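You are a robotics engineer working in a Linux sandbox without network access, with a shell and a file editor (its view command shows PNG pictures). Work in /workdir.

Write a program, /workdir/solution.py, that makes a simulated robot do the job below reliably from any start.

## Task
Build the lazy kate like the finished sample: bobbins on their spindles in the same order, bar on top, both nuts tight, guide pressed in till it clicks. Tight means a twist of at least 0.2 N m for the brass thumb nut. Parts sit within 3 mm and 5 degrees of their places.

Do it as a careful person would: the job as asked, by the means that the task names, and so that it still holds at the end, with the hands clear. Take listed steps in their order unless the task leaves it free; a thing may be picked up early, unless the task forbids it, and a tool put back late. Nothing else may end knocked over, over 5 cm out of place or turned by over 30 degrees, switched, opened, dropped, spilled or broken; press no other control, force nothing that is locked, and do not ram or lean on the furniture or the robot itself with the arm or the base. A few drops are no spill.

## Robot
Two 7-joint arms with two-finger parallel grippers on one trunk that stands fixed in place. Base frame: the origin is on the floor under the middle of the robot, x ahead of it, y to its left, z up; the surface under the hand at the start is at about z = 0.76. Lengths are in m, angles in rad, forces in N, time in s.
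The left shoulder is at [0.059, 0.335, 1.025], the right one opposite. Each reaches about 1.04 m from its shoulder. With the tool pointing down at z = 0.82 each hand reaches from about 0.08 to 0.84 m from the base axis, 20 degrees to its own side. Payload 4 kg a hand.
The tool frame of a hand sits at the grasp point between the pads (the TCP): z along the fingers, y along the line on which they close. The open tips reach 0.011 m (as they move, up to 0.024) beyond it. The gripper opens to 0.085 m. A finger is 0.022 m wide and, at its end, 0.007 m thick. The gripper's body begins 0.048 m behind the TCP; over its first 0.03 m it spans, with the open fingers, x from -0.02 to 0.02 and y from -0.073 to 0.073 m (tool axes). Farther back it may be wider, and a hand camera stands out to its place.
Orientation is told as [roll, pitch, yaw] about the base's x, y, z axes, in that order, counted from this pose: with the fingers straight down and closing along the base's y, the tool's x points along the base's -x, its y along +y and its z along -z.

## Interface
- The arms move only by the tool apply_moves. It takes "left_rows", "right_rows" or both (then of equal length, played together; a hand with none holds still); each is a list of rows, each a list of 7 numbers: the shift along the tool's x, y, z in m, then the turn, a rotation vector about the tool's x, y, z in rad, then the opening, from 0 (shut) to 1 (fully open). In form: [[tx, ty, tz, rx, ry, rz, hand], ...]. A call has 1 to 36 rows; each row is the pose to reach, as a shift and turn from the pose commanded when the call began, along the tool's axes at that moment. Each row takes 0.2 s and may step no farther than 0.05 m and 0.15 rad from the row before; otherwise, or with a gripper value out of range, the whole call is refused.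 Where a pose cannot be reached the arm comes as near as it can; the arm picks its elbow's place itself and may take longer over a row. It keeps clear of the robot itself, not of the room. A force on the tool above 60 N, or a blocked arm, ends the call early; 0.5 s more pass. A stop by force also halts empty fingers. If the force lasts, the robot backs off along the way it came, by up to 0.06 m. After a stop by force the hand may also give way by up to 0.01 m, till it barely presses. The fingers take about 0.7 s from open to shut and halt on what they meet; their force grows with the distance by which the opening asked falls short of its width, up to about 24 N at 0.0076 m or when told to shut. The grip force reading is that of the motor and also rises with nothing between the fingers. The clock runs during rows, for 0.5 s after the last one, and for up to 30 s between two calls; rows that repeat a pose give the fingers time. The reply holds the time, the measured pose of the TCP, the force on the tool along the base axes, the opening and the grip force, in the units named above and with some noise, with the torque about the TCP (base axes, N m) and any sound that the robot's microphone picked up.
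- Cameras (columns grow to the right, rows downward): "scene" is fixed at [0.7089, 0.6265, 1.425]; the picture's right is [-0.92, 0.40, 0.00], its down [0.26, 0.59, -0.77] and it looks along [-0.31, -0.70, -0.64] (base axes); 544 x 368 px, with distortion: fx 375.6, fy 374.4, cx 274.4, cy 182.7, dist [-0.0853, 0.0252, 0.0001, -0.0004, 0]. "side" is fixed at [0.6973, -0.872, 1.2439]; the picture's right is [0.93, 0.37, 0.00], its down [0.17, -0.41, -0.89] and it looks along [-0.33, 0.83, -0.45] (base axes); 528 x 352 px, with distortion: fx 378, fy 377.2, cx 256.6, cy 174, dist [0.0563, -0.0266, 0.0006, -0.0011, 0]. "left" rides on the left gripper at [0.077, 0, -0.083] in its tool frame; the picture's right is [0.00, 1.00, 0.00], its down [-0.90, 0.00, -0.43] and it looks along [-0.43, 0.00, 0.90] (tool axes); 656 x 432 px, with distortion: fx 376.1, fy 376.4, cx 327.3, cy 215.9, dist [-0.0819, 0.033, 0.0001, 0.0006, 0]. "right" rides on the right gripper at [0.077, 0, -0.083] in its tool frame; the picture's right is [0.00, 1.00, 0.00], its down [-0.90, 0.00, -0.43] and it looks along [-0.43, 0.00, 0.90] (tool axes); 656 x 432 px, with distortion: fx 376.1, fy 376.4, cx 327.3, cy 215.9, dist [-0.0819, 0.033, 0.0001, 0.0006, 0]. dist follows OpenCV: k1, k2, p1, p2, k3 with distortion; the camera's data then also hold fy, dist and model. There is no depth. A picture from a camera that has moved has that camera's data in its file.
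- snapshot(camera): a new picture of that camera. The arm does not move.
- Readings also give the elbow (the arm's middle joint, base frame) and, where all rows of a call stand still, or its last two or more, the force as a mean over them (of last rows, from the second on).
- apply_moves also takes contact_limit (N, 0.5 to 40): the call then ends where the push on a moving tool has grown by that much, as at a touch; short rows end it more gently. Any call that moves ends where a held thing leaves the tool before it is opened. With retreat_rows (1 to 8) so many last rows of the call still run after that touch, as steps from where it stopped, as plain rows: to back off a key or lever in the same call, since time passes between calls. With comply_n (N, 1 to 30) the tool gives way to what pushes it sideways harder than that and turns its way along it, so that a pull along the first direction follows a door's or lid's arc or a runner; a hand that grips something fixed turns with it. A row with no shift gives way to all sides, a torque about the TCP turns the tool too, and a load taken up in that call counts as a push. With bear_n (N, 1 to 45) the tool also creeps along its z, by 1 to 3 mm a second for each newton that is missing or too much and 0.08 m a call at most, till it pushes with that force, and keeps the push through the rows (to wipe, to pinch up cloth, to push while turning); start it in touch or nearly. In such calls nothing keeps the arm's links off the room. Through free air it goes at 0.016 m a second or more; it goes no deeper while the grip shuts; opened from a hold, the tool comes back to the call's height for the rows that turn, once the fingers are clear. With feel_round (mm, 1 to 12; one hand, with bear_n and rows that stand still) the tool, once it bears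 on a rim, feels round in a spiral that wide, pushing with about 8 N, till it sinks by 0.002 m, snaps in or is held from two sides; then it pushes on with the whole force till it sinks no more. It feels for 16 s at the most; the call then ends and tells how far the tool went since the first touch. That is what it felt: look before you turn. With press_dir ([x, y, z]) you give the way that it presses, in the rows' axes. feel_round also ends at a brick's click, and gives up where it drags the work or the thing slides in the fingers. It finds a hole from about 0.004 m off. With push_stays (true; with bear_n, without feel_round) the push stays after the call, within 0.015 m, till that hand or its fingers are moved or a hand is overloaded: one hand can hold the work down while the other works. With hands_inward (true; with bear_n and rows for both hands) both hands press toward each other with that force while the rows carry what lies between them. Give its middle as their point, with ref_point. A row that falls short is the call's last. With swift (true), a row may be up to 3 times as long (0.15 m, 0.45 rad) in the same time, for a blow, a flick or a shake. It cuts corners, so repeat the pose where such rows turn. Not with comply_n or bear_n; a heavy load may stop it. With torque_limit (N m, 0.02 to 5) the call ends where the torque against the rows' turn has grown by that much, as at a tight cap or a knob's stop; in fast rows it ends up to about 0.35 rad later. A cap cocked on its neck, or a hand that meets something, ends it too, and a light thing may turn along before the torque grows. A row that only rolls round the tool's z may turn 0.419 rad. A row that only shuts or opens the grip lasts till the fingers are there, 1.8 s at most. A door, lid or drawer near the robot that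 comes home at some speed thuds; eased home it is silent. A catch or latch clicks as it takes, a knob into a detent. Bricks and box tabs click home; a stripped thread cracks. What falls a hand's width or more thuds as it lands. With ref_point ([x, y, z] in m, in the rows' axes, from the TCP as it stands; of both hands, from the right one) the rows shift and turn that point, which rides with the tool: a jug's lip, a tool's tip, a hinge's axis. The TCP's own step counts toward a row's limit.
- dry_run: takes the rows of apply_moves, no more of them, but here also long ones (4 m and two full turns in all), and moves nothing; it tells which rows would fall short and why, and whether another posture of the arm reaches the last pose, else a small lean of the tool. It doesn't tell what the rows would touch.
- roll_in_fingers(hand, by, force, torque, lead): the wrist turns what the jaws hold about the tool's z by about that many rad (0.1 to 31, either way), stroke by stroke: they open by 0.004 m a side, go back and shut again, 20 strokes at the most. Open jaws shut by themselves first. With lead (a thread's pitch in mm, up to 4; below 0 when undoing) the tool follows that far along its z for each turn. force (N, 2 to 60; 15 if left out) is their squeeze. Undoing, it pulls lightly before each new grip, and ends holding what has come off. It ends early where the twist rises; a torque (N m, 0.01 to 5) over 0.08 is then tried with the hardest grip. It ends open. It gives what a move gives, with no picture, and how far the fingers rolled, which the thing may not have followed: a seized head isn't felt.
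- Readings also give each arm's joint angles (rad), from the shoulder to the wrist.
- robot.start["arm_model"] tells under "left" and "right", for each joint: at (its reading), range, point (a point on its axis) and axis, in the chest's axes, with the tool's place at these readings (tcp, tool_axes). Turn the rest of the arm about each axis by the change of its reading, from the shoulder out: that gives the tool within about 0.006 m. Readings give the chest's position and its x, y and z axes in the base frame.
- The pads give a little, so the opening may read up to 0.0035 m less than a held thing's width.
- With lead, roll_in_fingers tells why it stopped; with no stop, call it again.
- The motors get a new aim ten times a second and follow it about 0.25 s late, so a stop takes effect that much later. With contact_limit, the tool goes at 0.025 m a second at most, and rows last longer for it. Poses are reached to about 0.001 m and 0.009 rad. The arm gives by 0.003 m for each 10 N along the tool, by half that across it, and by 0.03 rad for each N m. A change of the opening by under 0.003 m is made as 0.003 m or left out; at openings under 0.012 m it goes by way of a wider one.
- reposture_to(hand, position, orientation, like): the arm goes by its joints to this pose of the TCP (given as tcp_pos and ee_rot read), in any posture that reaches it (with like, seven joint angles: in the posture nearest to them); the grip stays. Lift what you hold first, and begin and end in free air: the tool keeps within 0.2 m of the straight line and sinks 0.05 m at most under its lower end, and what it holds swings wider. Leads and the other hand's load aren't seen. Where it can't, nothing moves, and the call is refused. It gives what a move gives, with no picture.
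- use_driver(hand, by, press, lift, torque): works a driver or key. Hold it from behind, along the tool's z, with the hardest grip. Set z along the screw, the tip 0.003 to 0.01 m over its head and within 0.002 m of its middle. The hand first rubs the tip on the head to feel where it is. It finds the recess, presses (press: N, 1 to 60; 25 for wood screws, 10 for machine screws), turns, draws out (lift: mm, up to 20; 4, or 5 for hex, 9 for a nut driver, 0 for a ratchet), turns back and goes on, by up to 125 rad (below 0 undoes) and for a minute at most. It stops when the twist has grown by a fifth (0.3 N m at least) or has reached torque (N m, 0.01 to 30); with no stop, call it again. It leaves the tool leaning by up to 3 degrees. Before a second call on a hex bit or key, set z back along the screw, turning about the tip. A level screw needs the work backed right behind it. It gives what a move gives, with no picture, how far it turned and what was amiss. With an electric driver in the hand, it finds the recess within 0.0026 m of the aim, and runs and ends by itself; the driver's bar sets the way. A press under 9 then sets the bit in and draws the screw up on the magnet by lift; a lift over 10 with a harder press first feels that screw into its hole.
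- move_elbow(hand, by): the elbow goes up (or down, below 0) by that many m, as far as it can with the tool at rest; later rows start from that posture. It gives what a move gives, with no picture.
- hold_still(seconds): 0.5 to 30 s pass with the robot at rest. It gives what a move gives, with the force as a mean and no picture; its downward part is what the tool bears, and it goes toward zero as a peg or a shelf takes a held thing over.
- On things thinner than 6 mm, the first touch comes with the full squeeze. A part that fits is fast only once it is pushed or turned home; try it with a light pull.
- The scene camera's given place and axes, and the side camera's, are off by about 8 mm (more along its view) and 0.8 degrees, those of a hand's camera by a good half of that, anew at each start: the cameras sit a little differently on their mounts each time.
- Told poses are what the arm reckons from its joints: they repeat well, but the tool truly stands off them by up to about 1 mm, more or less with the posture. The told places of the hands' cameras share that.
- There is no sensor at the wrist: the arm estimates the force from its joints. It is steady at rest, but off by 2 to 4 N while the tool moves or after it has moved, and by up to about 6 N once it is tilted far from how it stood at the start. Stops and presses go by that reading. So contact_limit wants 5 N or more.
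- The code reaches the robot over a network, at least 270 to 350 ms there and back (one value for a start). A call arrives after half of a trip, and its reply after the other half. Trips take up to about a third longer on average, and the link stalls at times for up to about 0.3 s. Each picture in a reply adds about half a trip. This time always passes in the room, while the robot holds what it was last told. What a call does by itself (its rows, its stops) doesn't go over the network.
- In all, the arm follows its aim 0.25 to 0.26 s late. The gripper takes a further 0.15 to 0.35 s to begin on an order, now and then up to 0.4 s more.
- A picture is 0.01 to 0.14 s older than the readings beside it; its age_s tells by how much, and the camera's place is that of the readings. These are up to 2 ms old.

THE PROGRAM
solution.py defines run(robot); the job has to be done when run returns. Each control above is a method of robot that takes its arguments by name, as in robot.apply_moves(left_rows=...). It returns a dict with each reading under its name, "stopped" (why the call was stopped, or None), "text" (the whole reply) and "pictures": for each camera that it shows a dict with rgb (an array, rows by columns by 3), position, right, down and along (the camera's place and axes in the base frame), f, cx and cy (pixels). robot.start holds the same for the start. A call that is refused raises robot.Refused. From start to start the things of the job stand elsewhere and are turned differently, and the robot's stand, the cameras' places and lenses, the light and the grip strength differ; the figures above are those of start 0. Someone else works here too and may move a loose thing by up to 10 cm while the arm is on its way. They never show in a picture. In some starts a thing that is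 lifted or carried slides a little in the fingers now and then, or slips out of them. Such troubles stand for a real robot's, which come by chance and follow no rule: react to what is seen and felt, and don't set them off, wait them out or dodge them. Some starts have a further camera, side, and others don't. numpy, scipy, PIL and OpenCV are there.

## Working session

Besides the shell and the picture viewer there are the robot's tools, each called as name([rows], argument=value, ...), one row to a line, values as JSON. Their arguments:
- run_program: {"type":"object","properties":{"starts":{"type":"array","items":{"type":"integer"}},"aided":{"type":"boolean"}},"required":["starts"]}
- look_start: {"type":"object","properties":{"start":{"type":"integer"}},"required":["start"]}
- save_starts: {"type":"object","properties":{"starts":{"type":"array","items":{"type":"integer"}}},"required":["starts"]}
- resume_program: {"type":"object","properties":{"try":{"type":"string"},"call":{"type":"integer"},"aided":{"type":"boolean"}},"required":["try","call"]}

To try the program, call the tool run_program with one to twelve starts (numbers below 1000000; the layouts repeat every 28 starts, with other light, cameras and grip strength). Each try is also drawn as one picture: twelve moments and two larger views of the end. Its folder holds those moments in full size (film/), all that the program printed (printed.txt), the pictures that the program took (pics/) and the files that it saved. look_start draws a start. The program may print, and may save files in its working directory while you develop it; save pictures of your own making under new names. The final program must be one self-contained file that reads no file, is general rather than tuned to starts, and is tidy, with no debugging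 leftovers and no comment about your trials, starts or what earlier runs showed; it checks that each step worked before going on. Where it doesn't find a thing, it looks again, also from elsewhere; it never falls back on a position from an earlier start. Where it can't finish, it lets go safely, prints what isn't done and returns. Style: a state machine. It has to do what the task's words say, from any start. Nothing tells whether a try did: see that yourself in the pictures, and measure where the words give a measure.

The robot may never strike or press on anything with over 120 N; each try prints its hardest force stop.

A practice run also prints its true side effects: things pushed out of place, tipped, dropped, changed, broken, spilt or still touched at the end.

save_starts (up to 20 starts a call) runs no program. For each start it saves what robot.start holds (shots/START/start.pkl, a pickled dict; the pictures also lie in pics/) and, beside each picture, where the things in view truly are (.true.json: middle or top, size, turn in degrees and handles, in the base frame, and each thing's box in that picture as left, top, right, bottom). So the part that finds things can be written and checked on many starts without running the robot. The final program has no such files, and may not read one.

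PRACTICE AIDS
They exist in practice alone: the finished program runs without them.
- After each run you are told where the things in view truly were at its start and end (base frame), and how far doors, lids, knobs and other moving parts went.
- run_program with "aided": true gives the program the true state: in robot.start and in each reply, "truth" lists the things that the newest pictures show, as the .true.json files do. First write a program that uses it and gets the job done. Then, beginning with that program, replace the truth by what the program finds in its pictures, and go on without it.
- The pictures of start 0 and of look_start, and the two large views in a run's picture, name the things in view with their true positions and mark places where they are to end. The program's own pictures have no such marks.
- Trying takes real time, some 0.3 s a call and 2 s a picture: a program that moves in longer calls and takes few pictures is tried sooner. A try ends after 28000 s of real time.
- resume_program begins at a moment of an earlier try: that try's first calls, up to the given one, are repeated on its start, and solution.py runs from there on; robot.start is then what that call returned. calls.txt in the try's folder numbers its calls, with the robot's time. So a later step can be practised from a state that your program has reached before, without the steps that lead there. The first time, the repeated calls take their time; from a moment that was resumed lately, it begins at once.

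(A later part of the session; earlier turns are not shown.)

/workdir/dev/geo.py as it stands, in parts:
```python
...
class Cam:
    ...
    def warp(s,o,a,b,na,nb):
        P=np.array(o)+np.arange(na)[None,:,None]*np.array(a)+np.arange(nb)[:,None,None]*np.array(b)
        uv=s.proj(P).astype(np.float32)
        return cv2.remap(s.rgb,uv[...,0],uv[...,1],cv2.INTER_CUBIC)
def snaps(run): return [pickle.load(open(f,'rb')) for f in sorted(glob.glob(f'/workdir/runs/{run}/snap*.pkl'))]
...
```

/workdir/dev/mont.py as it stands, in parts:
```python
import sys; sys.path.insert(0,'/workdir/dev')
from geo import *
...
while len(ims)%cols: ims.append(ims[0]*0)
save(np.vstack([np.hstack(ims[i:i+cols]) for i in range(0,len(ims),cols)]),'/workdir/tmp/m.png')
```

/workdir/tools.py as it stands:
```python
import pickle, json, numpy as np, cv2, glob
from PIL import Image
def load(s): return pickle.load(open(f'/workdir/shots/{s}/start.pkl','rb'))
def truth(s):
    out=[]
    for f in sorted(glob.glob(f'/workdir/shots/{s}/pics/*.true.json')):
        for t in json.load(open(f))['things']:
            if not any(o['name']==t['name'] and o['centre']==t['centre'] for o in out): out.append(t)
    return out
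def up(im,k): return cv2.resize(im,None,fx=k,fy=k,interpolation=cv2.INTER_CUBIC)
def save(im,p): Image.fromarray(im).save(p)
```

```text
....................................................................................................................................................................................................................................................................................................................................................................................................................................................................................................................................................................................................................................................................................................................................................................................................................................................................................................................................................................................................................................................................................................................................................................................................................................................................................................................................................................................................................................................................................................................................................................................................................................................................................................................................................................................................................................................................................................................................................................................................................................................................................................................................................................................

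start 117: the program ran to its end; ended at 65 s after 38 calls; force stops 0; side effects: none; picture: runs/013_start117/film.png
truly, at the start (base frame, m): wooden spindle middle [0.645, 0.367, 0.84], turned -69.0 degrees; red bobbin middle [0.539, 0.188, 0.809], turned 43.0 degrees; wooden spindle middle [0.662, 0.321, 0.84], turned -69.0 degrees; yellow bobbin middle [0.53, 0.361, 0.809], turned 62.0 degrees; wooden spindle middle [0.68, 0.274, 0.84], turned -69.0 degrees; blue bobbin middle [0.629, 0.449, 0.809], turned -146.0 degrees; top bar middle [0.566, -0.224, 0.767], turned -90.0 degrees; brass thumb nut middle [0.558, 0.015, 0.768], turned -63.0 degrees; brass thumb nut middle [0.502, -0.005, 0.768], turned -72.0 degrees; white thread guide middle [0.494, 0.452, 0.788], turned 172.0 degrees; lazy kate base middle [0.664, 0.04, 0.842], turned -90.0 degrees; finished sample kate middle [0.683, -0.265, 0.854], turned -90.0 degrees; spindle stand middle [0.671, 0.297, 0.776], turned -69.0 degrees; ball winder crank middle [0.81, -0.37, 0.823], turned to 0.0 degrees (shut 0.0, open 360.0); ball winder core middle [0.89, 0.07, 0.807], turned -90.0 degrees
truly, at the end (base frame, m): wooden spindle middle [0.645, 0.367, 0.84], turned -69.0 degrees; red bobbin middle [0.539, 0.188, 0.809], turned 43.0 degrees; wooden spindle middle [0.662, 0.321, 0.84], turned -69.0 degrees; yellow bobbin middle [0.53, 0.361, 0.809], turned 62.0 degrees; wooden spindle middle [0.68, 0.274, 0.84], turned -69.0 degrees; blue bobbin middle [0.629, 0.449, 0.809], turned -146.0 degrees; top bar middle [0.566, -0.224, 0.767], turned -90.0 degrees; brass thumb nut middle [0.558, 0.015, 0.768], turned -63.0 degrees; brass thumb nut middle [0.502, -0.005, 0.768], turned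 -72.0 degrees; white thread guide middle [0.494, 0.452, 0.788], turned 172.0 degrees; spindle stand middle [0.671, 0.297, 0.776], turned -69.0 degrees; finished sample kate middle [0.683, -0.265, 0.854], turned -90.0 degrees
truly, parts that move: ball winder crank turns from 0 (shut) to 360 (open) degrees: 0 at the start, 0 to 0 on the way, 0 at the end; ball winder chuck turns from 0 (shut) to 360 (open) degrees: 0 at the start, 0 to 0 on the way, 0 at the end
, 1.55] | right t 57.5 [0.557, 0.0804, 0.9809] aim-meas [0.3, 0.1, 0.4] F [-1.8, -1.4, 1.0] M [0.57, 0.28, 0.17] w 0.0853 0.0 q [1.087, 0.728, 0.269, 1.192, 0.44, 1.079, -1.429] None {}
calib [0.42, 3.14, 0.0, -3.14] | right t 60.4 [0.5793, -0.0151, 0.9776] aim-meas [0.0, -0.1, -0.6] F [0.0, 0.0, -2.4] M [0.16, 0.21, 0.1] w 0.0853 0.0 q [0.553, 0.393, 0.017, 1.957, 0.843, -0.017, -0.841] None {}
............................................................................................................................................................................................................................................................................................................................................................................................................................................................................................................................................................................................................................................................................................................................................................................................................................................................................................................................................................................................................................................................................................................................................................................................................................................................................................................................................................................................................................................................................................................................................................................................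........................................................................................................................................................................................................................................................................................................................................................................................................................................................................................................................................................................................

start 119: the program ran to its end; ended at 69 s after 38 calls; force stops 0; side effects: none; picture: runs/013_start119/film.png
truly, at the start (base frame, m): wooden spindle middle [0.749, 0.276, 0.84], turned -95.0 degrees; red bobbin middle [0.57, 0.072, 0.809], turned 88.0 degrees; wooden spindle middle [0.745, 0.226, 0.84], turned -95.0 degrees; yellow bobbin middle [0.627, 0.371, 0.809], turned -19.0 degrees; wooden spindle middle [0.74, 0.176, 0.84], turned -95.0 degrees; blue bobbin middle [0.584, 0.208, 0.809], turned -158.0 degrees; top bar middle [0.557, -0.29, 0.767], turned -93.0 degrees; brass thumb nut middle [0.619, -0.026, 0.768], turned -22.0 degrees; brass thumb nut middle [0.621, -0.347, 0.768], turned 20.0 degrees; white thread guide middle [0.66, 0.131, 0.788], turned 24.0 degrees
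truly, at the end (base frame, m): wooden spindle middle [0.749, 0.276, 0.84], turned -95.0 degrees; red bobbin middle [0.57, 0.072, 0.809], turned 88.0 degrees; wooden spindle middle [0.745, 0.226, 0.84], turned -95.0 degrees; yellow bobbin middle [0.627, 0.371, 0.809], turned -19.0 degrees; wooden spindle middle [0.74, 0.176, 0.84], turned -95.0 degrees; blue bobbin middle [0.584, 0.208, 0.809], turned -158.0 degrees; top bar middle [0.557, -0.29, 0.767], turned -93.0 degrees; brass thumb nut middle [0.619, -0.026, 0.768], turned -22.0 degrees; brass thumb nut middle [0.621, -0.347, 0.768], turned 20.0 degrees; white thread guide middle [0.66, 0.131, 0.788], turned 24.0 degrees; finished sample kate middle [0.733, -0.365, 0.854], turned -90.0 degrees
truly, parts that move: ball winder crank turns from 0 (shut) to 360 (open) degrees: 0 at the start, 0 to 0 on the way, 0 at the end; ball winder chuck turns from 0 (shut) to 360 (open) degrees: 0 at the start, 0 to 0 on the way, 0 at the end
| right t 62.2 [0.6141, -0.0024, 0.9815] aim-meas [-0.2, -0.2, -0.2] F [0.6, -0.5, -0.2] M [0.05, -0.06, 0.04] w 0.0853 0.0 q [0.885, 0.721, 0.175, 1.192, 0.515, 1.098, -1.473] None {}
calib [0.42, 3.14, 0.01, -3.14] | right t 65.1 [0.6206, -0.101, 0.9774] aim-meas [0.2, 0.4, -0.4] F [-0.1, -1.3, 0.0] M [0.16, -0.13, 0.16] w 0.0853 0.1 q [0.38, 0.391, -0.002, 1.958, 0.956, -0.01, -0.944] None {}
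....................................................................................................................................................................................................................................................................................................................................................................................................................................................................................................................................................................................................................................................................................................................................................................................................................................................................................................................................................................................................................................................................................................................................................................................................................................................................................................................................................................................................................................................................................................................................................................................................................................................................................................................................................................................................................................................................................................................................................................................................................................................................................................................................................................................

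start 120: the program ran to its end; ended at 72 s after 38 calls; force stops 0; side effects: none; picture: runs/013_start120/film.png
truly, at the start (base frame, m): wooden spindle middle [0.755, 0.228, 0.84], turned -108.0 degrees; red bobbin middle [0.573, 0.076, 0.809], turned 116.0 degrees; wooden spindle middle [0.74, 0.181, 0.84], turned -108.0 degrees; yellow bobbin middle [0.683, 0.314, 0.809], turned -164.0 degrees; wooden spindle middle [0.725, 0.133, 0.84], turned -108.0 degrees; blue bobbin middle [0.589, 0.236, 0.809], turned -72.0 degrees; top bar middle [0.559, -0.397, 0.767], turned 82.0 degrees; brass thumb nut middle [0.624, -0.382, 0.768], turned -148.0 degrees; brass thumb nut middle [0.623, -0.472, 0.768], turned -88.0 degrees; white thread guide middle [0.687, 0.117, 0.804], turned 131.0 degrees; finished sample kate middle [0.733, -0.415, 0.854], turned -90.0 degrees; lazy kate base middle [0.713, -0.11, 0.842], turned -90.0 degrees
truly, at the end (base frame, m): wooden spindle middle [0.755, 0.228, 0.84], turned -108.0 degrees; red bobbin middle [0.573, 0.076, 0.809], turned 116.0 degrees; wooden spindle middle [0.74, 0.181, 0.84], turned -108.0 degrees; yellow bobbin middle [0.683, 0.314, 0.809], turned -164.0 degrees; wooden spindle middle [0.725, 0.133, 0.84], turned -108.0 degrees; blue bobbin middle [0.589, 0.236, 0.809], turned -72.0 degrees; top bar middle [0.559, -0.397, 0.767], turned 82.0 degrees; brass thumb nut middle [0.624, -0.382, 0.768], turned -148.0 degrees; brass thumb nut middle [0.623, -0.472, 0.768], turned -88.0 degrees; white thread guide middle [0.687, 0.117, 0.804], turned 131.0 degrees; finished sample kate middle [0.733, -0.415, 0.854], turned -90.0 degrees
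truly, parts that move: ball winder crank turns from 0 (shut) to 360 (open) degrees: 0 at the start, 0 to 0 on the way, 0 at the end
 | right t 64.5 [0.6184, -0.0461, 0.9813] aim-meas [-0.4, 0.3, -0.0] F [-2.5, 1.8, -0.8] M [-0.09, -0.34, -0.03] w 0.0851 0.0 q [0.771, 0.682, 0.059, 1.26, 0.607, 1.105, -1.555] None {}
calib [0.4, 3.14, 0.03, -3.14] | right t 67.4 [0.6181, -0.1445, 0.977] aim-meas [0.2, 0.4, -0.0] F [-1.3, 0.6, -2.9] M [0.09, -0.53, 0.0] w 0.0851 0.1 q [0.442, 0.358, 0.164, 2.016, 1.194, -0.075, -1.206] None {}
............................................................................................................................................................................................................................................................................................................................................................................................................................................................................................................................................................................................................................................................................................................................................................................................................................................................................................................................................................................................................................................................................................................................................................................................................................................................................................................................................................................................................................................................................................................................................................................................................................................................................................................................................................................................................................................................................................................................................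........................................................................................................................................................................................................................................

start 122: the program ran to its end; ended at 70 s after 38 calls; force stops 0; side effects: none; picture: runs/013_start122/film.png
truly, at the start (base frame, m): wooden spindle middle [0.666, 0.359, 0.84], turned -67.0 degrees; red bobbin middle [0.554, 0.181, 0.809], turned -176.0 degrees; wooden spindle middle [0.686, 0.313, 0.84], turned -67.0 degrees; yellow bobbin middle [0.63, 0.445, 0.809], turned -10.0 degrees; wooden spindle middle [0.706, 0.267, 0.84], turned -67.0 degrees; blue bobbin middle [0.564, 0.298, 0.809], turned 3.0 degrees; top bar middle [0.501, -0.174, 0.767], turned -86.0 degrees; brass thumb nut middle [0.575, -0.142, 0.768], turned -41.0 degrees; brass thumb nut middle [0.578, -0.304, 0.768], turned 153.0 degrees; white thread guide middle [0.493, 0.432, 0.788], turned -51.0 degrees; finished sample kate middle [0.684, -0.265, 0.854], turned -90.0 degrees; lazy kate base middle [0.664, 0.04, 0.842], turned -90.0 degrees
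truly, at the end (base frame, m): wooden spindle middle [0.666, 0.359, 0.84], turned -67.0 degrees; red bobbin middle [0.554, 0.181, 0.809], turned -176.0 degrees; wooden spindle middle [0.686, 0.313, 0.84], turned -67.0 degrees; yellow bobbin middle [0.63, 0.445, 0.809], turned -10.0 degrees; wooden spindle middle [0.706, 0.267, 0.84], turned -67.0 degrees; blue bobbin middle [0.564, 0.298, 0.809], turned 3.0 degrees; top bar middle [0.501, -0.174, 0.767], turned -86.0 degrees; brass thumb nut middle [0.575, -0.142, 0.768], turned -41.0 degrees; brass thumb nut middle [0.578, -0.304, 0.768], turned 153.0 degrees; white thread guide middle [0.493, 0.432, 0.788], turned -51.0 degrees; finished sample kate middle [0.684, -0.265, 0.854], turned -90.0 degrees; spindle stand middle [0.696, 0.29, 0.776], turned -67.0 degrees
truly, parts that move: ball winder crank turns from 0 (shut) to 360 (open) degrees: 0 at the start, 0 to 0 on the way, 0 at the end
 | right t 62.3 [0.5574, 0.0803, 0.9815] aim-meas [-0.1, 0.2, -0.2] F [-1.2, 0.7, 2.5] M [0.07, -0.09, -0.23] w 0.0851 0.1 q [1.089, 0.731, 0.272, 1.183, 0.44, 1.086, -1.424] None {}
calib [0.42, 3.14, 0.0, -3.14] | right t 65.3 [0.5794, -0.0158, 0.9773] aim-meas [-0.1, 0.6, -0.3] F [-0.4, 2.1, 1.8] M [-0.47, -0.05, -0.37] w 0.0851 0.1 q [0.539, 0.393, 0.003, 1.958, 0.85, -0.017, -0.838] None {}
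....................................................................................................................................................................................................................................................................................................................................................................................................................................................................................................................................................................................................................................................................................................................................................................................................................................................................................................................................................................................................................................................................................................................................................................................................................................................................................................................................................................................................................................................................................................................................................................................................................................................................................................................................................................................................................................................................................................................................................................................................................................................................................................................................................................................

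start 124: the program ran to its end; ended at 65 s after 38 calls; force stops 0; side effects: none; picture: runs/013_start124/film.png
truly, at the start (base frame, m): wooden spindle middle [0.69, 0.336, 0.84], turned -88.0 degrees; red bobbin middle [0.583, 0.157, 0.809], turned -7.0 degrees; wooden spindle middle [0.691, 0.286, 0.84], turned -88.0 degrees; yellow bobbin middle [0.605, 0.399, 0.809], turned -66.0 degrees; wooden spindle middle [0.693, 0.236, 0.84], turned -88.0 degrees; blue bobbin middle [0.718, 0.439, 0.809], turned -26.0 degrees; top bar middle [0.586, -0.338, 0.767], turned 84.0 degrees; brass thumb nut middle [0.556, 0.042, 0.768], turned -121.0 degrees; brass thumb nut middle [0.6, -0.13, 0.768], turned 23.0 degrees; white thread guide middle [0.526, 0.301, 0.788], turned 7.0 degrees; spindle stand middle [0.692, 0.261, 0.776], turned -88.0 degrees; finished sample kate middle [0.733, -0.315, 0.854], turned -90.0 degrees; lazy kate base middle [0.713, -0.01, 0.842], turned -90.0 degrees
truly, at the end (base frame, m): wooden spindle middle [0.69, 0.336, 0.84], turned -88.0 degrees; red bobbin middle [0.583, 0.157, 0.809], turned -7.0 degrees; wooden spindle middle [0.691, 0.286, 0.84], turned -88.0 degrees; yellow bobbin middle [0.605, 0.399, 0.809], turned -66.0 degrees; wooden spindle middle [0.693, 0.236, 0.84], turned -88.0 degrees; blue bobbin middle [0.718, 0.439, 0.809], turned -26.0 degrees; top bar middle [0.586, -0.338, 0.767], turned 84.0 degrees; brass thumb nut middle [0.556, 0.042, 0.768], turned -121.0 degrees; brass thumb nut middle [0.6, -0.13, 0.768], turned 23.0 degrees; white thread guide middle [0.526, 0.301, 0.788], turned 7.0 degrees; finished sample kate middle [0.733, -0.315, 0.854], turned -90.0 degrees
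truly, parts that move: ball winder crank turns from 0 (shut) to 360 (open) degrees: 0 at the start, 0 to 0 on the way, 0 at the end; ball winder chuck turns from 0 (shut) to 360 (open) degrees: 0 at the start, 0 to 0 on the way, 0 at the end
1.51] | right t 58.3 [0.6108, 0.0407, 0.9812] aim-meas [-0.3, 0.1, 0.1] F [0.0, -0.8, 0.2] M [0.01, -0.25, 0.26] w 0.0851 0.1 q [0.899, 0.766, 0.115, 1.098, 0.538, 1.141, -1.459] None {}
calib [0.44, -0.0, 0.02, 0.0] | right t 61.2 [0.623, -0.0563, 0.9772] aim-meas [0.6, -0.3, -0.2] F [-0.2, -0.4, -0.2] M [0.06, -0.2, 0.19] w 0.0851 0.0 q [0.393, 0.431, -0.07, 1.895, 0.93, 0.021, -0.904] None {}
..............................................................................................................................................................................................................................................................................................................................................................................................................................................................................................................................................................................................................................................................................................................................................................................................................................................................................................................................................................................................................................................................................................................................................................................................................................................................................................................................................................................................................................................................................................................................................................................................................................................................................................................................................................................................................................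......................................................................................................................................................................................................................................................................................................................................................

start 126: the program ran to its end; ended at 68 s after 38 calls; force stops 0; side effects: none; picture: runs/013_start126/film.png
truly, at the start (base frame, m): wooden spindle middle [0.725, 0.44, 0.84], turned -90.0 degrees; red bobbin middle [0.567, 0.31, 0.809], turned 34.0 degrees; wooden spindle middle [0.725, 0.39, 0.84], turned -90.0 degrees; yellow bobbin middle [0.542, 0.414, 0.809], turned 101.0 degrees; wooden spindle middle [0.725, 0.34, 0.84], turned -90.0 degrees; blue bobbin middle [0.634, 0.46, 0.809], turned -136.0 degrees; top bar middle [0.559, -0.199, 0.767], turned -87.0 degrees; brass thumb nut middle [0.614, -0.178, 0.768], turned -149.0 degrees; brass thumb nut middle [0.58, -0.024, 0.768], turned -26.0 degrees; white thread guide middle [0.764, 0.363, 0.788], turned 39.0 degrees; spindle stand middle [0.725, 0.365, 0.776], turned -90.0 degrees; finished sample kate middle [0.733, -0.215, 0.854], turned -90.0 degrees
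truly, at the end (base frame, m): wooden spindle middle [0.725, 0.44, 0.84], turned -90.0 degrees; red bobbin middle [0.567, 0.31, 0.809], turned 34.0 degrees; wooden spindle middle [0.725, 0.39, 0.84], turned -90.0 degrees; yellow bobbin middle [0.542, 0.414, 0.809], turned 101.0 degrees; wooden spindle middle [0.725, 0.34, 0.84], turned -90.0 degrees; blue bobbin middle [0.634, 0.46, 0.809], turned -136.0 degrees; top bar middle [0.559, -0.199, 0.767], turned -87.0 degrees; brass thumb nut middle [0.614, -0.178, 0.768], turned -149.0 degrees; brass thumb nut middle [0.58, -0.024, 0.768], turned -26.0 degrees; white thread guide middle [0.764, 0.363, 0.788], turned 39.0 degrees; spindle stand middle [0.725, 0.365, 0.776], turned -90.0 degrees
truly, parts that move: ball winder crank turns from 0 (shut) to 360 (open) degrees: 0 at the start, 0 to 0 on the way, 0 at the end; ball winder chuck turns from 0 (shut) to 360 (open) degrees: 0 at the start, 0 to 0 on the way, 0 at the end
1.4] | right t 61.3 [0.6068, 0.1283, 0.9812] aim-meas [-0.4, -0.1, 0.1] F [-0.6, 2.0, -0.2] M [-0.23, -0.12, 0.12] w 0.0851 0.0 q [0.949, 0.899, 0.054, 0.829, 0.553, 1.255, -1.382] None {}
calib [0.49, 0.0, 0.1, -0.0] | right t 64.2 [0.6306, 0.0323, 0.9776] aim-meas [-0.1, 0.6, -0.6] F [-0.1, 1.0, 0.8] M [-0.11, 0.19, 0.17] w 0.0851 0.1 q [0.4, 0.536, -0.234, 1.721, 0.831, 0.136, -0.763] None {}
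....................................................................................................................................................................................................................................................................................................................................................................................................................................................................................................................................................................................................................................................................................................................................................................................................................................................................................................................................................................................................................................................................................................................................................................................................................................................................................................................................................................................................................................................................................................................................................................................................................................................................................................................................................................................................................................................................................................................................................................................................................................................................................................................................................................................

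start 128: the program ran to its end; ended at 72 s after 38 calls; force stops 0; side effects: none; picture: runs/013_start128/film.png
truly, at the start (base frame, m): wooden spindle middle [0.715, 0.351, 0.84], turned -90.0 degrees; red bobbin middle [0.581, 0.095, 0.809], turned 112.0 degrees; wooden spindle middle [0.715, 0.301, 0.84], turned -90.0 degrees; yellow bobbin middle [0.594, 0.328, 0.809], turned 88.0 degrees; wooden spindle middle [0.715, 0.251, 0.84], turned -90.0 degrees; blue bobbin middle [0.576, 0.257, 0.809], turned -3.0 degrees; top bar middle [0.529, -0.268, 0.767], turned 92.0 degrees; brass thumb nut middle [0.614, -0.076, 0.768], turned 129.0 degrees; brass thumb nut middle [0.589, -0.292, 0.768], turned 53.0 degrees; white thread guide middle [0.589, 0.407, 0.788], turned -66.0 degrees; finished sample kate middle [0.734, -0.315, 0.854], turned -90.0 degrees; lazy kate base middle [0.714, -0.01, 0.842], turned -90.0 degrees
truly, at the end (base frame, m): wooden spindle middle [0.715, 0.351, 0.84], turned -90.0 degrees; red bobbin middle [0.581, 0.095, 0.809], turned 112.0 degrees; wooden spindle middle [0.715, 0.301, 0.84], turned -90.0 degrees; yellow bobbin middle [0.594, 0.328, 0.809], turned 88.0 degrees; wooden spindle middle [0.715, 0.251, 0.84], turned -90.0 degrees; blue bobbin middle [0.576, 0.257, 0.809], turned -3.0 degrees; top bar middle [0.529, -0.268, 0.767], turned 92.0 degrees; brass thumb nut middle [0.614, -0.076, 0.768], turned 129.0 degrees; brass thumb nut middle [0.589, -0.292, 0.768], turned 53.0 degrees; white thread guide middle [0.589, 0.407, 0.788], turned -66.0 degrees; finished sample kate middle [0.734, -0.315, 0.854], turned -90.0 degrees
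truly, parts that move: ball winder chuck turns from 0 (shut) to 360 (open) degrees: 0 at the start, 0 to 0 on the way, 0 at the end
1.51] | right t 64.2 [0.6108, 0.0411, 0.9812] aim-meas [0.7, -0.3, 0.1] F [0.6, -0.5, 0.2] M [0.18, -0.09, 0.26] w 0.0853 0.1 q [0.902, 0.77, 0.117, 1.096, 0.546, 1.143, -1.468] None {}
calib [0.44, 0.0, 0.02, -0.0] | right t 67.3 [0.6249, -0.0569, 0.9775] aim-meas [-0.4, 0.3, -0.5] F [0.3, -0.5, 1.3] M [0.08, 0.35, 0.18] w 0.0853 0.2 q [0.375, 0.433, -0.093, 1.888, 0.922, 0.035, -0.894] None {}
............................................................................................................................................................................................................................................................................................................................................................................................................................................................................................................................................................................................................................................................................................................................................................................................................................................................................................................................................................................................................................................................................................................................................................................................................................................................................................................................................................................................................................................................................................................................................................................................................................................................................................................................................................................................................................................................................................................................................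........................................................................................................................................................................................................................................

start 130: the program ran to its end; ended at 70 s after 38 calls; force stops 0; side effects: none; picture: runs/013_start130/film.png
truly, at the start (base frame, m): wooden spindle middle [0.598, 0.392, 0.84], turned -91.0 degrees; red bobbin middle [0.484, 0.271, 0.809], turned 116.0 degrees; wooden spindle middle [0.597, 0.342, 0.84], turned -91.0 degrees; yellow bobbin middle [0.619, 0.5, 0.809], turned -59.0 degrees; wooden spindle middle [0.596, 0.292, 0.84], turned -91.0 degrees; blue bobbin middle [0.505, 0.488, 0.809], turned -92.0 degrees; top bar middle [0.504, -0.274, 0.767], turned -80.0 degrees; brass thumb nut middle [0.468, 0.073, 0.768], turned 11.0 degrees; brass thumb nut middle [0.495, -0.018, 0.768], turned 55.0 degrees; white thread guide middle [0.623, 0.197, 0.788], turned -86.0 degrees; spindle stand middle [0.597, 0.317, 0.776], turned -91.0 degrees; lazy kate base middle [0.614, 0.04, 0.842], turned -90.0 degrees
truly, at the end (base frame, m): wooden spindle middle [0.598, 0.392, 0.84], turned -91.0 degrees; red bobbin middle [0.484, 0.271, 0.809], turned 116.0 degrees; wooden spindle middle [0.597, 0.342, 0.84], turned -91.0 degrees; yellow bobbin middle [0.619, 0.5, 0.809], turned -59.0 degrees; wooden spindle middle [0.596, 0.292, 0.84], turned -91.0 degrees; blue bobbin middle [0.505, 0.488, 0.809], turned -92.0 degrees; top bar middle [0.504, -0.274, 0.767], turned -80.0 degrees; brass thumb nut middle [0.468, 0.073, 0.768], turned 11.0 degrees; brass thumb nut middle [0.495, -0.018, 0.768], turned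 55.0 degrees; white thread guide middle [0.623, 0.197, 0.788], turned -86.0 degrees; spindle stand middle [0.597, 0.317, 0.776], turned -91.0 degrees; finished sample kate middle [0.633, -0.265, 0.854], turned -90.0 degrees; ball winder crank middle [0.76, -0.37, 0.823], turned to 0.0 degrees (shut 0.0, open 360.0)
truly, parts that move: ball winder crank turns from 0 (shut) to 360 (open) degrees: 0 at the start, 0 to 0 on the way, 0 at the end; ball winder chuck turns from 0 (shut) to 360 (open) degrees: 0 at the start, 0 to 0 on the way, 0 at the end; ball winder guide arm turns from 0 (shut) to 75 (open) degrees: 0 at the start, 0 to 0 on the way, 0 at the end
 | right t 61.2 [0.5055, 0.0769, 0.9814] aim-meas [0.3, -0.8, -0.1] F [-1.8, -1.6, -1.6] M [0.06, -0.52, 0.47] w 0.0852 0.0 q [1.138, 0.639, 0.202, 1.353, 0.532, 1.049, -1.538] None {}
calib [0.38, -3.14, 0.06, 3.14] | right t 64.2 [0.5315, -0.019, 0.9772] aim-meas [0.0, 0.3, -0.2] F [-1.9, -1.5, -1.1] M [0.22, -0.39, 0.19] w 0.0852 0.0 q [0.859, 0.321, 0.354, 2.094, 1.117, -0.14, -1.14] None {}
...............................................................................................................................................................................................................................................................................................................................................................................................................................................................................................................................................................................................................................................................................................................................................................................................................................................................................................................................................................................................................................................................................................................................................................................................................................................................................................................................................................................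.....................................................................................................................................................................................................................................................................................................................................................................................................................................................................................................................................................................................................................................................................................................................................................................................................

start 139: the program ran to its end; ended at 70 s after 38 calls; force stops 0; side effects: none; picture: runs/013_start139/film.png
truly, at the start (base frame, m): wooden spindle middle [0.705, 0.273, 0.84], turned -84.0 degrees; red bobbin middle [0.585, 0.179, 0.809], turned -105.0 degrees; wooden spindle middle [0.711, 0.224, 0.84], turned -84.0 degrees; yellow bobbin middle [0.604, 0.333, 0.809], turned 34.0 degrees; wooden spindle middle [0.716, 0.174, 0.84], turned -84.0 degrees; blue bobbin middle [0.566, 0.088, 0.809], turned -154.0 degrees; top bar middle [0.572, -0.304, 0.767], turned -94.0 degrees; brass thumb nut middle [0.627, -0.449, 0.768], turned 13.0 degrees; brass thumb nut middle [0.595, -0.115, 0.768], turned 172.0 degrees; white thread guide middle [0.647, 0.135, 0.769], turned 97.0 degrees; spindle stand middle [0.713, 0.199, 0.776], turned -84.0 degrees
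truly, at the end (base frame, m): wooden spindle middle [0.705, 0.273, 0.84], turned -84.0 degrees; red bobbin middle [0.585, 0.179, 0.809], turned -105.0 degrees; wooden spindle middle [0.711, 0.224, 0.84], turned -84.0 degrees; yellow bobbin middle [0.604, 0.333, 0.809], turned 34.0 degrees; wooden spindle middle [0.716, 0.174, 0.84], turned -84.0 degrees; blue bobbin middle [0.566, 0.088, 0.809], turned -154.0 degrees; top bar middle [0.572, -0.304, 0.767], turned -94.0 degrees; brass thumb nut middle [0.627, -0.449, 0.768], turned 13.0 degrees; brass thumb nut middle [0.595, -0.115, 0.768], turned 172.0 degrees; white thread guide middle [0.647, 0.135, 0.769], turned 97.0 degrees; finished sample kate middle [0.733, -0.365, 0.854], turned -90.0 degrees
truly, parts that move: ball winder crank turns from 0 (shut) to 360 (open) degrees: 0 at the start, 0 to 0 on the way, 0 at the end
15, 1.55] | right t 62.9 [0.6141, -0.0026, 0.9816] aim-meas [-0.2, 0.0, -0.3] F [0.5, -0.1, 0.0] M [0.1, 0.19, 0.04] w 0.0851 0.1 q [0.86, 0.723, 0.124, 1.185, 0.553, 1.115, -1.497] None {}
calib [0.42, -3.14, 0.01, 3.14] | right t 66.0 [0.6204, -0.1007, 0.9772] aim-meas [0.4, 0.1, -0.2] F [1.3, 1.0, -1.2] M [-0.01, 0.25, 0.08] w 0.0851 0.1 q [0.38, 0.389, 0.0, 1.96, 1.012, -0.014, -1.0] None {}
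....................................................................................................................................................................................................................................................................................................................................................................................................................................................................................................................................................................................................................................................................................................................................................................................................................................................................................................................................................................................................................................................................................................................................................................................................................................................................................................................................................................................................................................................................................................................................................................................................................................................................................................................................................................................................................................................................................................................................................................................................................................................................................................................................................................................
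```

```bash
cd /workdir; grep -h calib runs/01*_start1*/printed.txt | awk '{print $2,$3,$4,$5,$7}' | sort | awk 'NR<4||NR>92'; grep -l "reach\|stopped" runs/01*_start1*/printed.txt; grep -h rep runs/01*_start1*/printed.txt | sed 's/.* q //' | sort | uniq | head -30
```

```text
[0.34, 3.14, 0.11, -3.14] right
[0.35, -3.14, 0.1, 3.14] left
[0.37, 3.14, 0.07, -3.14] left
[0.69, -0.59, 1.31, 1.37] left
[0.69, -0.59, 1.33, 1.35] right
[0.69, 0.59, 1.31, -1.37] left
[0.69, 0.59, 1.33, -1.35] right
[-0.169, -0.091, 0.258, 1.866, -0.194, 0.962, 0.511] None {}
[-0.234, -0.087, 0.201, 1.866, -0.199, 0.962, 0.52] None {}
[-0.243, -0.084, 0.199, 1.862, -0.211, 0.969, 0.525] None {}
[-0.243, -0.086, 0.192, 1.862, -0.201, 0.967, 0.522] None {}
[-0.253, -0.086, 0.183, 1.862, -0.202, 0.965, 0.524] None {}
[-0.255, -0.084, 0.185, 1.861, -0.208, 0.969, 0.524] None {}
[-0.258, -0.082, 0.18, 1.859, -0.206, 0.97, 0.529] None {}
[-0.271, -0.087, 0.169, 1.866, -0.209, 0.962, 0.525] None {}
[-0.272, -0.084, 0.169, 1.861, -0.211, 0.969, 0.525] None {}
[-0.272, -0.086, 0.168, 1.862, -0.209, 0.967, 0.525] None {}
[-0.276, -0.082, 0.164, 1.859, -0.209, 0.97, 0.527] None {}
[-0.279, -0.086, 0.161, 1.861, -0.206, 0.967, 0.525] None {}
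[-0.284, -0.084, 0.159, 1.861, -0.211, 0.97, 0.532] None {}
[-0.288, -0.087, 0.152, 1.866, -0.208, 0.962, 0.529] None {}
[-0.293, -0.082, 0.147, 1.859, -0.208, 0.97, 0.527] None {}
[-0.3, -0.084, 0.141, 1.861, -0.208, 0.969, 0.531] None {}
[-0.304, -0.086, 0.138, 1.862, -0.213, 0.965, 0.531] None {}
[-0.307, -0.084, 0.134, 1.864, -0.211, 0.963, 0.529] None {}
[-0.307, -0.086, 0.134, 1.866, -0.211, 0.963, 0.527] None {}
[-0.312, -0.086, 0.134, 1.866, -0.216, 0.963, 0.536] None {}
[-0.328, -0.082, 0.119, 1.861, -0.218, 0.969, 0.541] None {}
[-0.337, -0.082, 0.11, 1.859, -0.216, 0.97, 0.529] None {}
[-0.363, -0.082, 0.089, 1.861, -0.225, 0.969, 0.539] None {}
[-0.365, -0.084, 0.086, 1.862, -0.222, 0.965, 0.541] None {}
```

```bash
cd /workdir && cat > dev/mont2.py <<'E'
import sys; sys.path.insert(0,'/workdir/dev')
from geo import *
import os
# usage: mont2.py run:idx,run:idx ... cols scale
items=[a.split(':') for a in sys.argv[1].split(',')]; cols=int(sys.argv[2]); k=float(sys.argv[3])
ims=[]
for run,i in items:
    f=glob.glob(f'/workdir/runs/*{run}/snap{int(i):03d}*.pkl')[-1]; im=pickle.load(open(f,'rb'))['pic']['rgb']
    im=cv2.resize(im,(int(656*k),int(432*k)),interpolation=cv2.INTER_AREA if k<1 else cv2.INTER_CUBIC)
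    ims.append(cv2.putText(im.copy(),run+' '+os.path.basename(f)[4:-4],(5,18),0,0.5,(0,255,0),1))
while len(ims)%cols: ims.append(ims[0]*0)
save(np.vstack([np.hstack(ims[i:i+cols]) for i in range(0,len(ims),cols)]),'/workdir/tmp/m.png')
E
python3 dev/mont2.py 139:0,139:1,139:2,139:3,139:4,139:6,139:8,139:9,139:10,116:1,116:2,116:9 3 0.85
```

```text
(no output)
```

View /workdir/tmp/m.png

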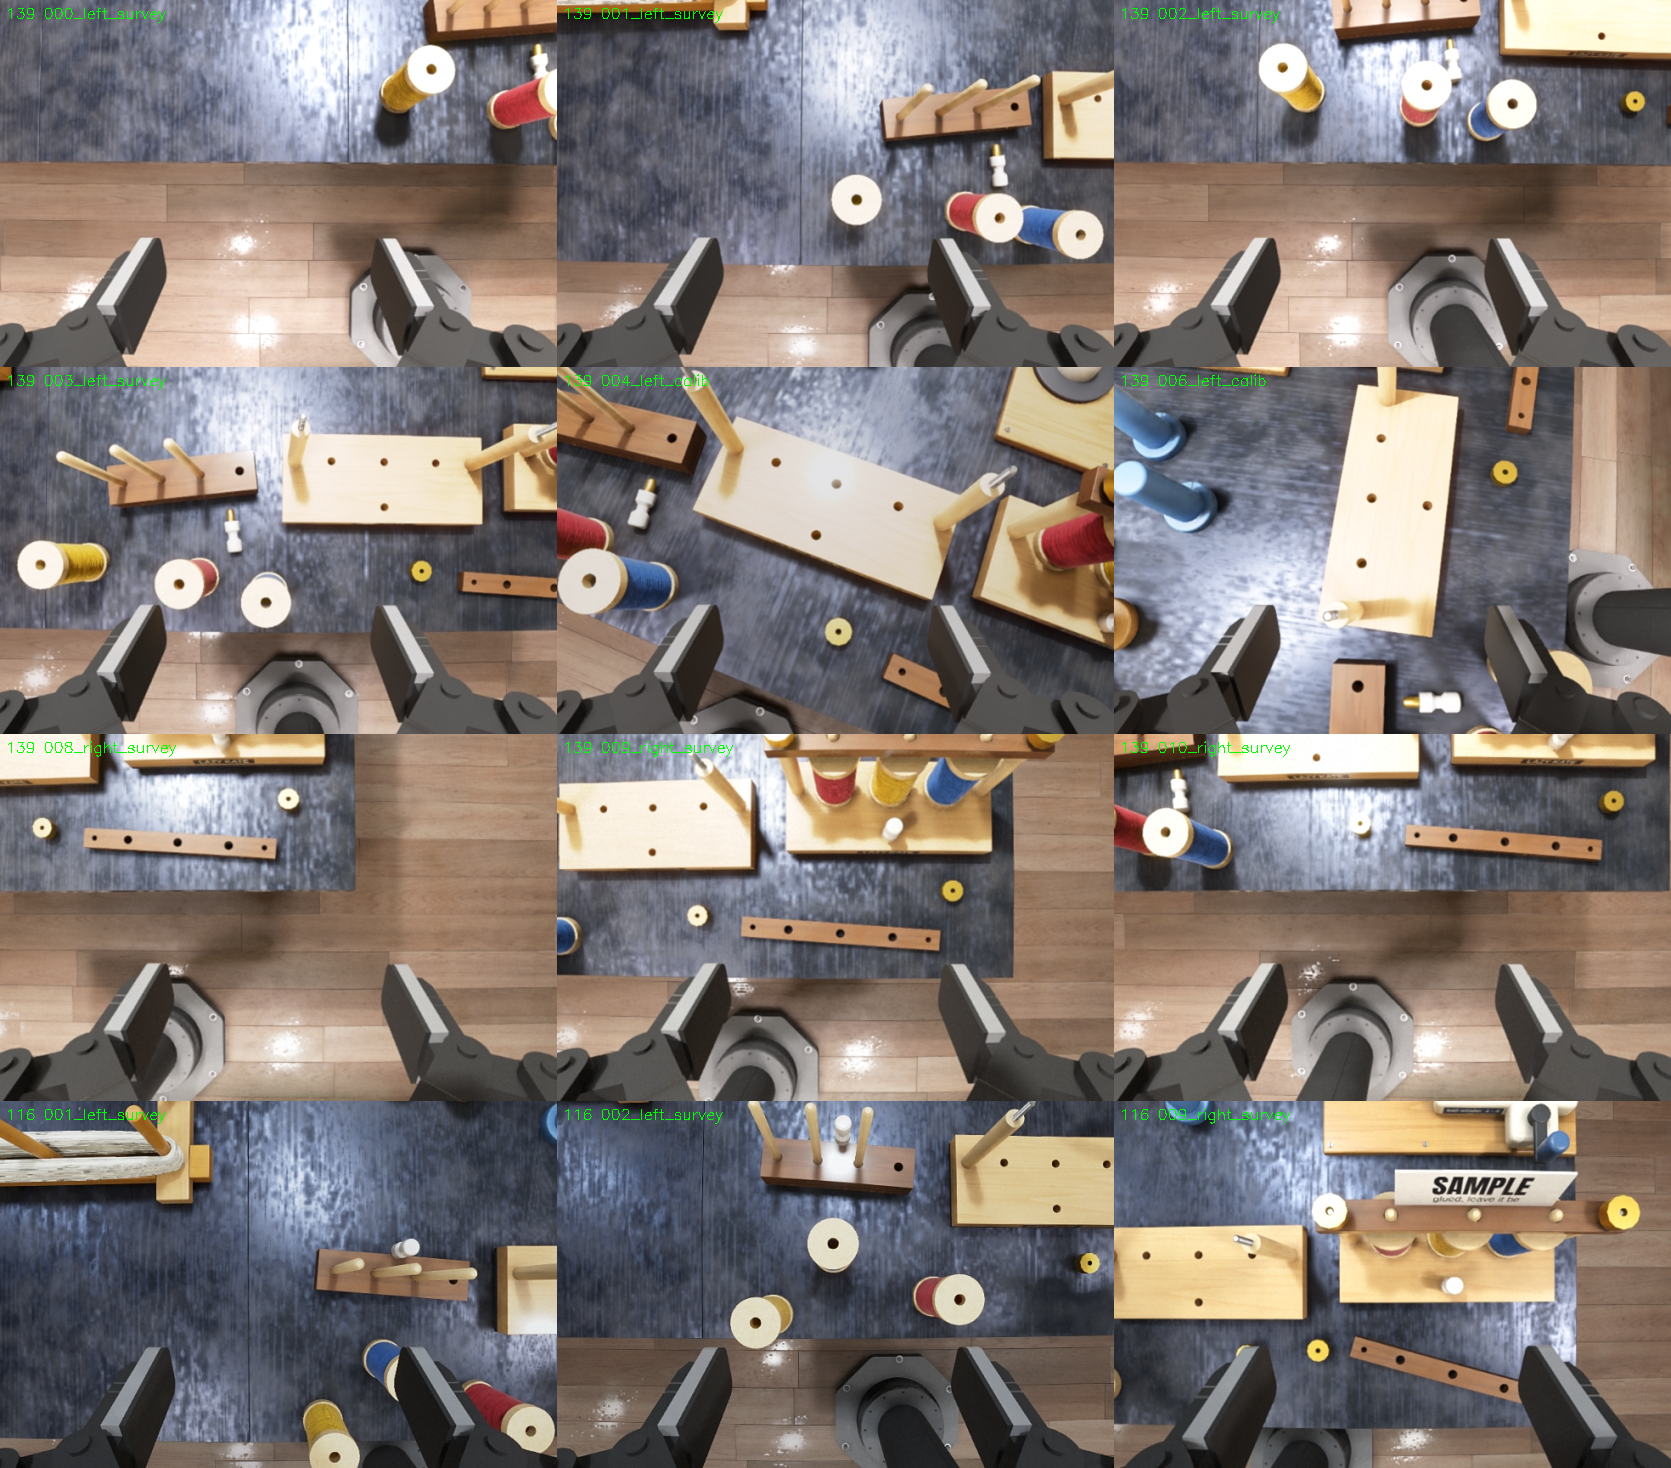

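```bash
cd /workdir && cat > tmp/a.py <<'E'
import sys; sys.path.insert(0,'/workdir/dev')
from geo import *
S=snaps('013_start139')
ims=[]
a=np.radians(7)
for i in (3,4,5,6,1):
    c=Cam(S[i]['pic'])
    ex=np.array([np.cos(a),np.sin(a),0]); ey=np.array([-np.sin(a),np.cos(a),0])
    o=np.array([0.647,0.135,0.7695])-ex*0.045-ey*0.025
    w=c.warp(o,ex*0.000125,ey*0.000125,720,400)
    for k in range(0,720,40): w[:8 if k%80 else 16,k]=(255,0,0)
    for k in range(0,400,40): w[k,:8 if k%80 else 16]=(255,0,0)
    ims.append(w)
S=snaps('013_start116'); ims.append(cv2.resize(S[2]['pic']['rgb'][0:100,250:430],(720,400),interpolation=cv2.INTER_CUBIC))
save(np.vstack([np.hstack(ims[i:i+2]) for i in (0,2,4)]),'tmp/m.png')
E
python3 tmp/a.py
```

```text
(no output)
```

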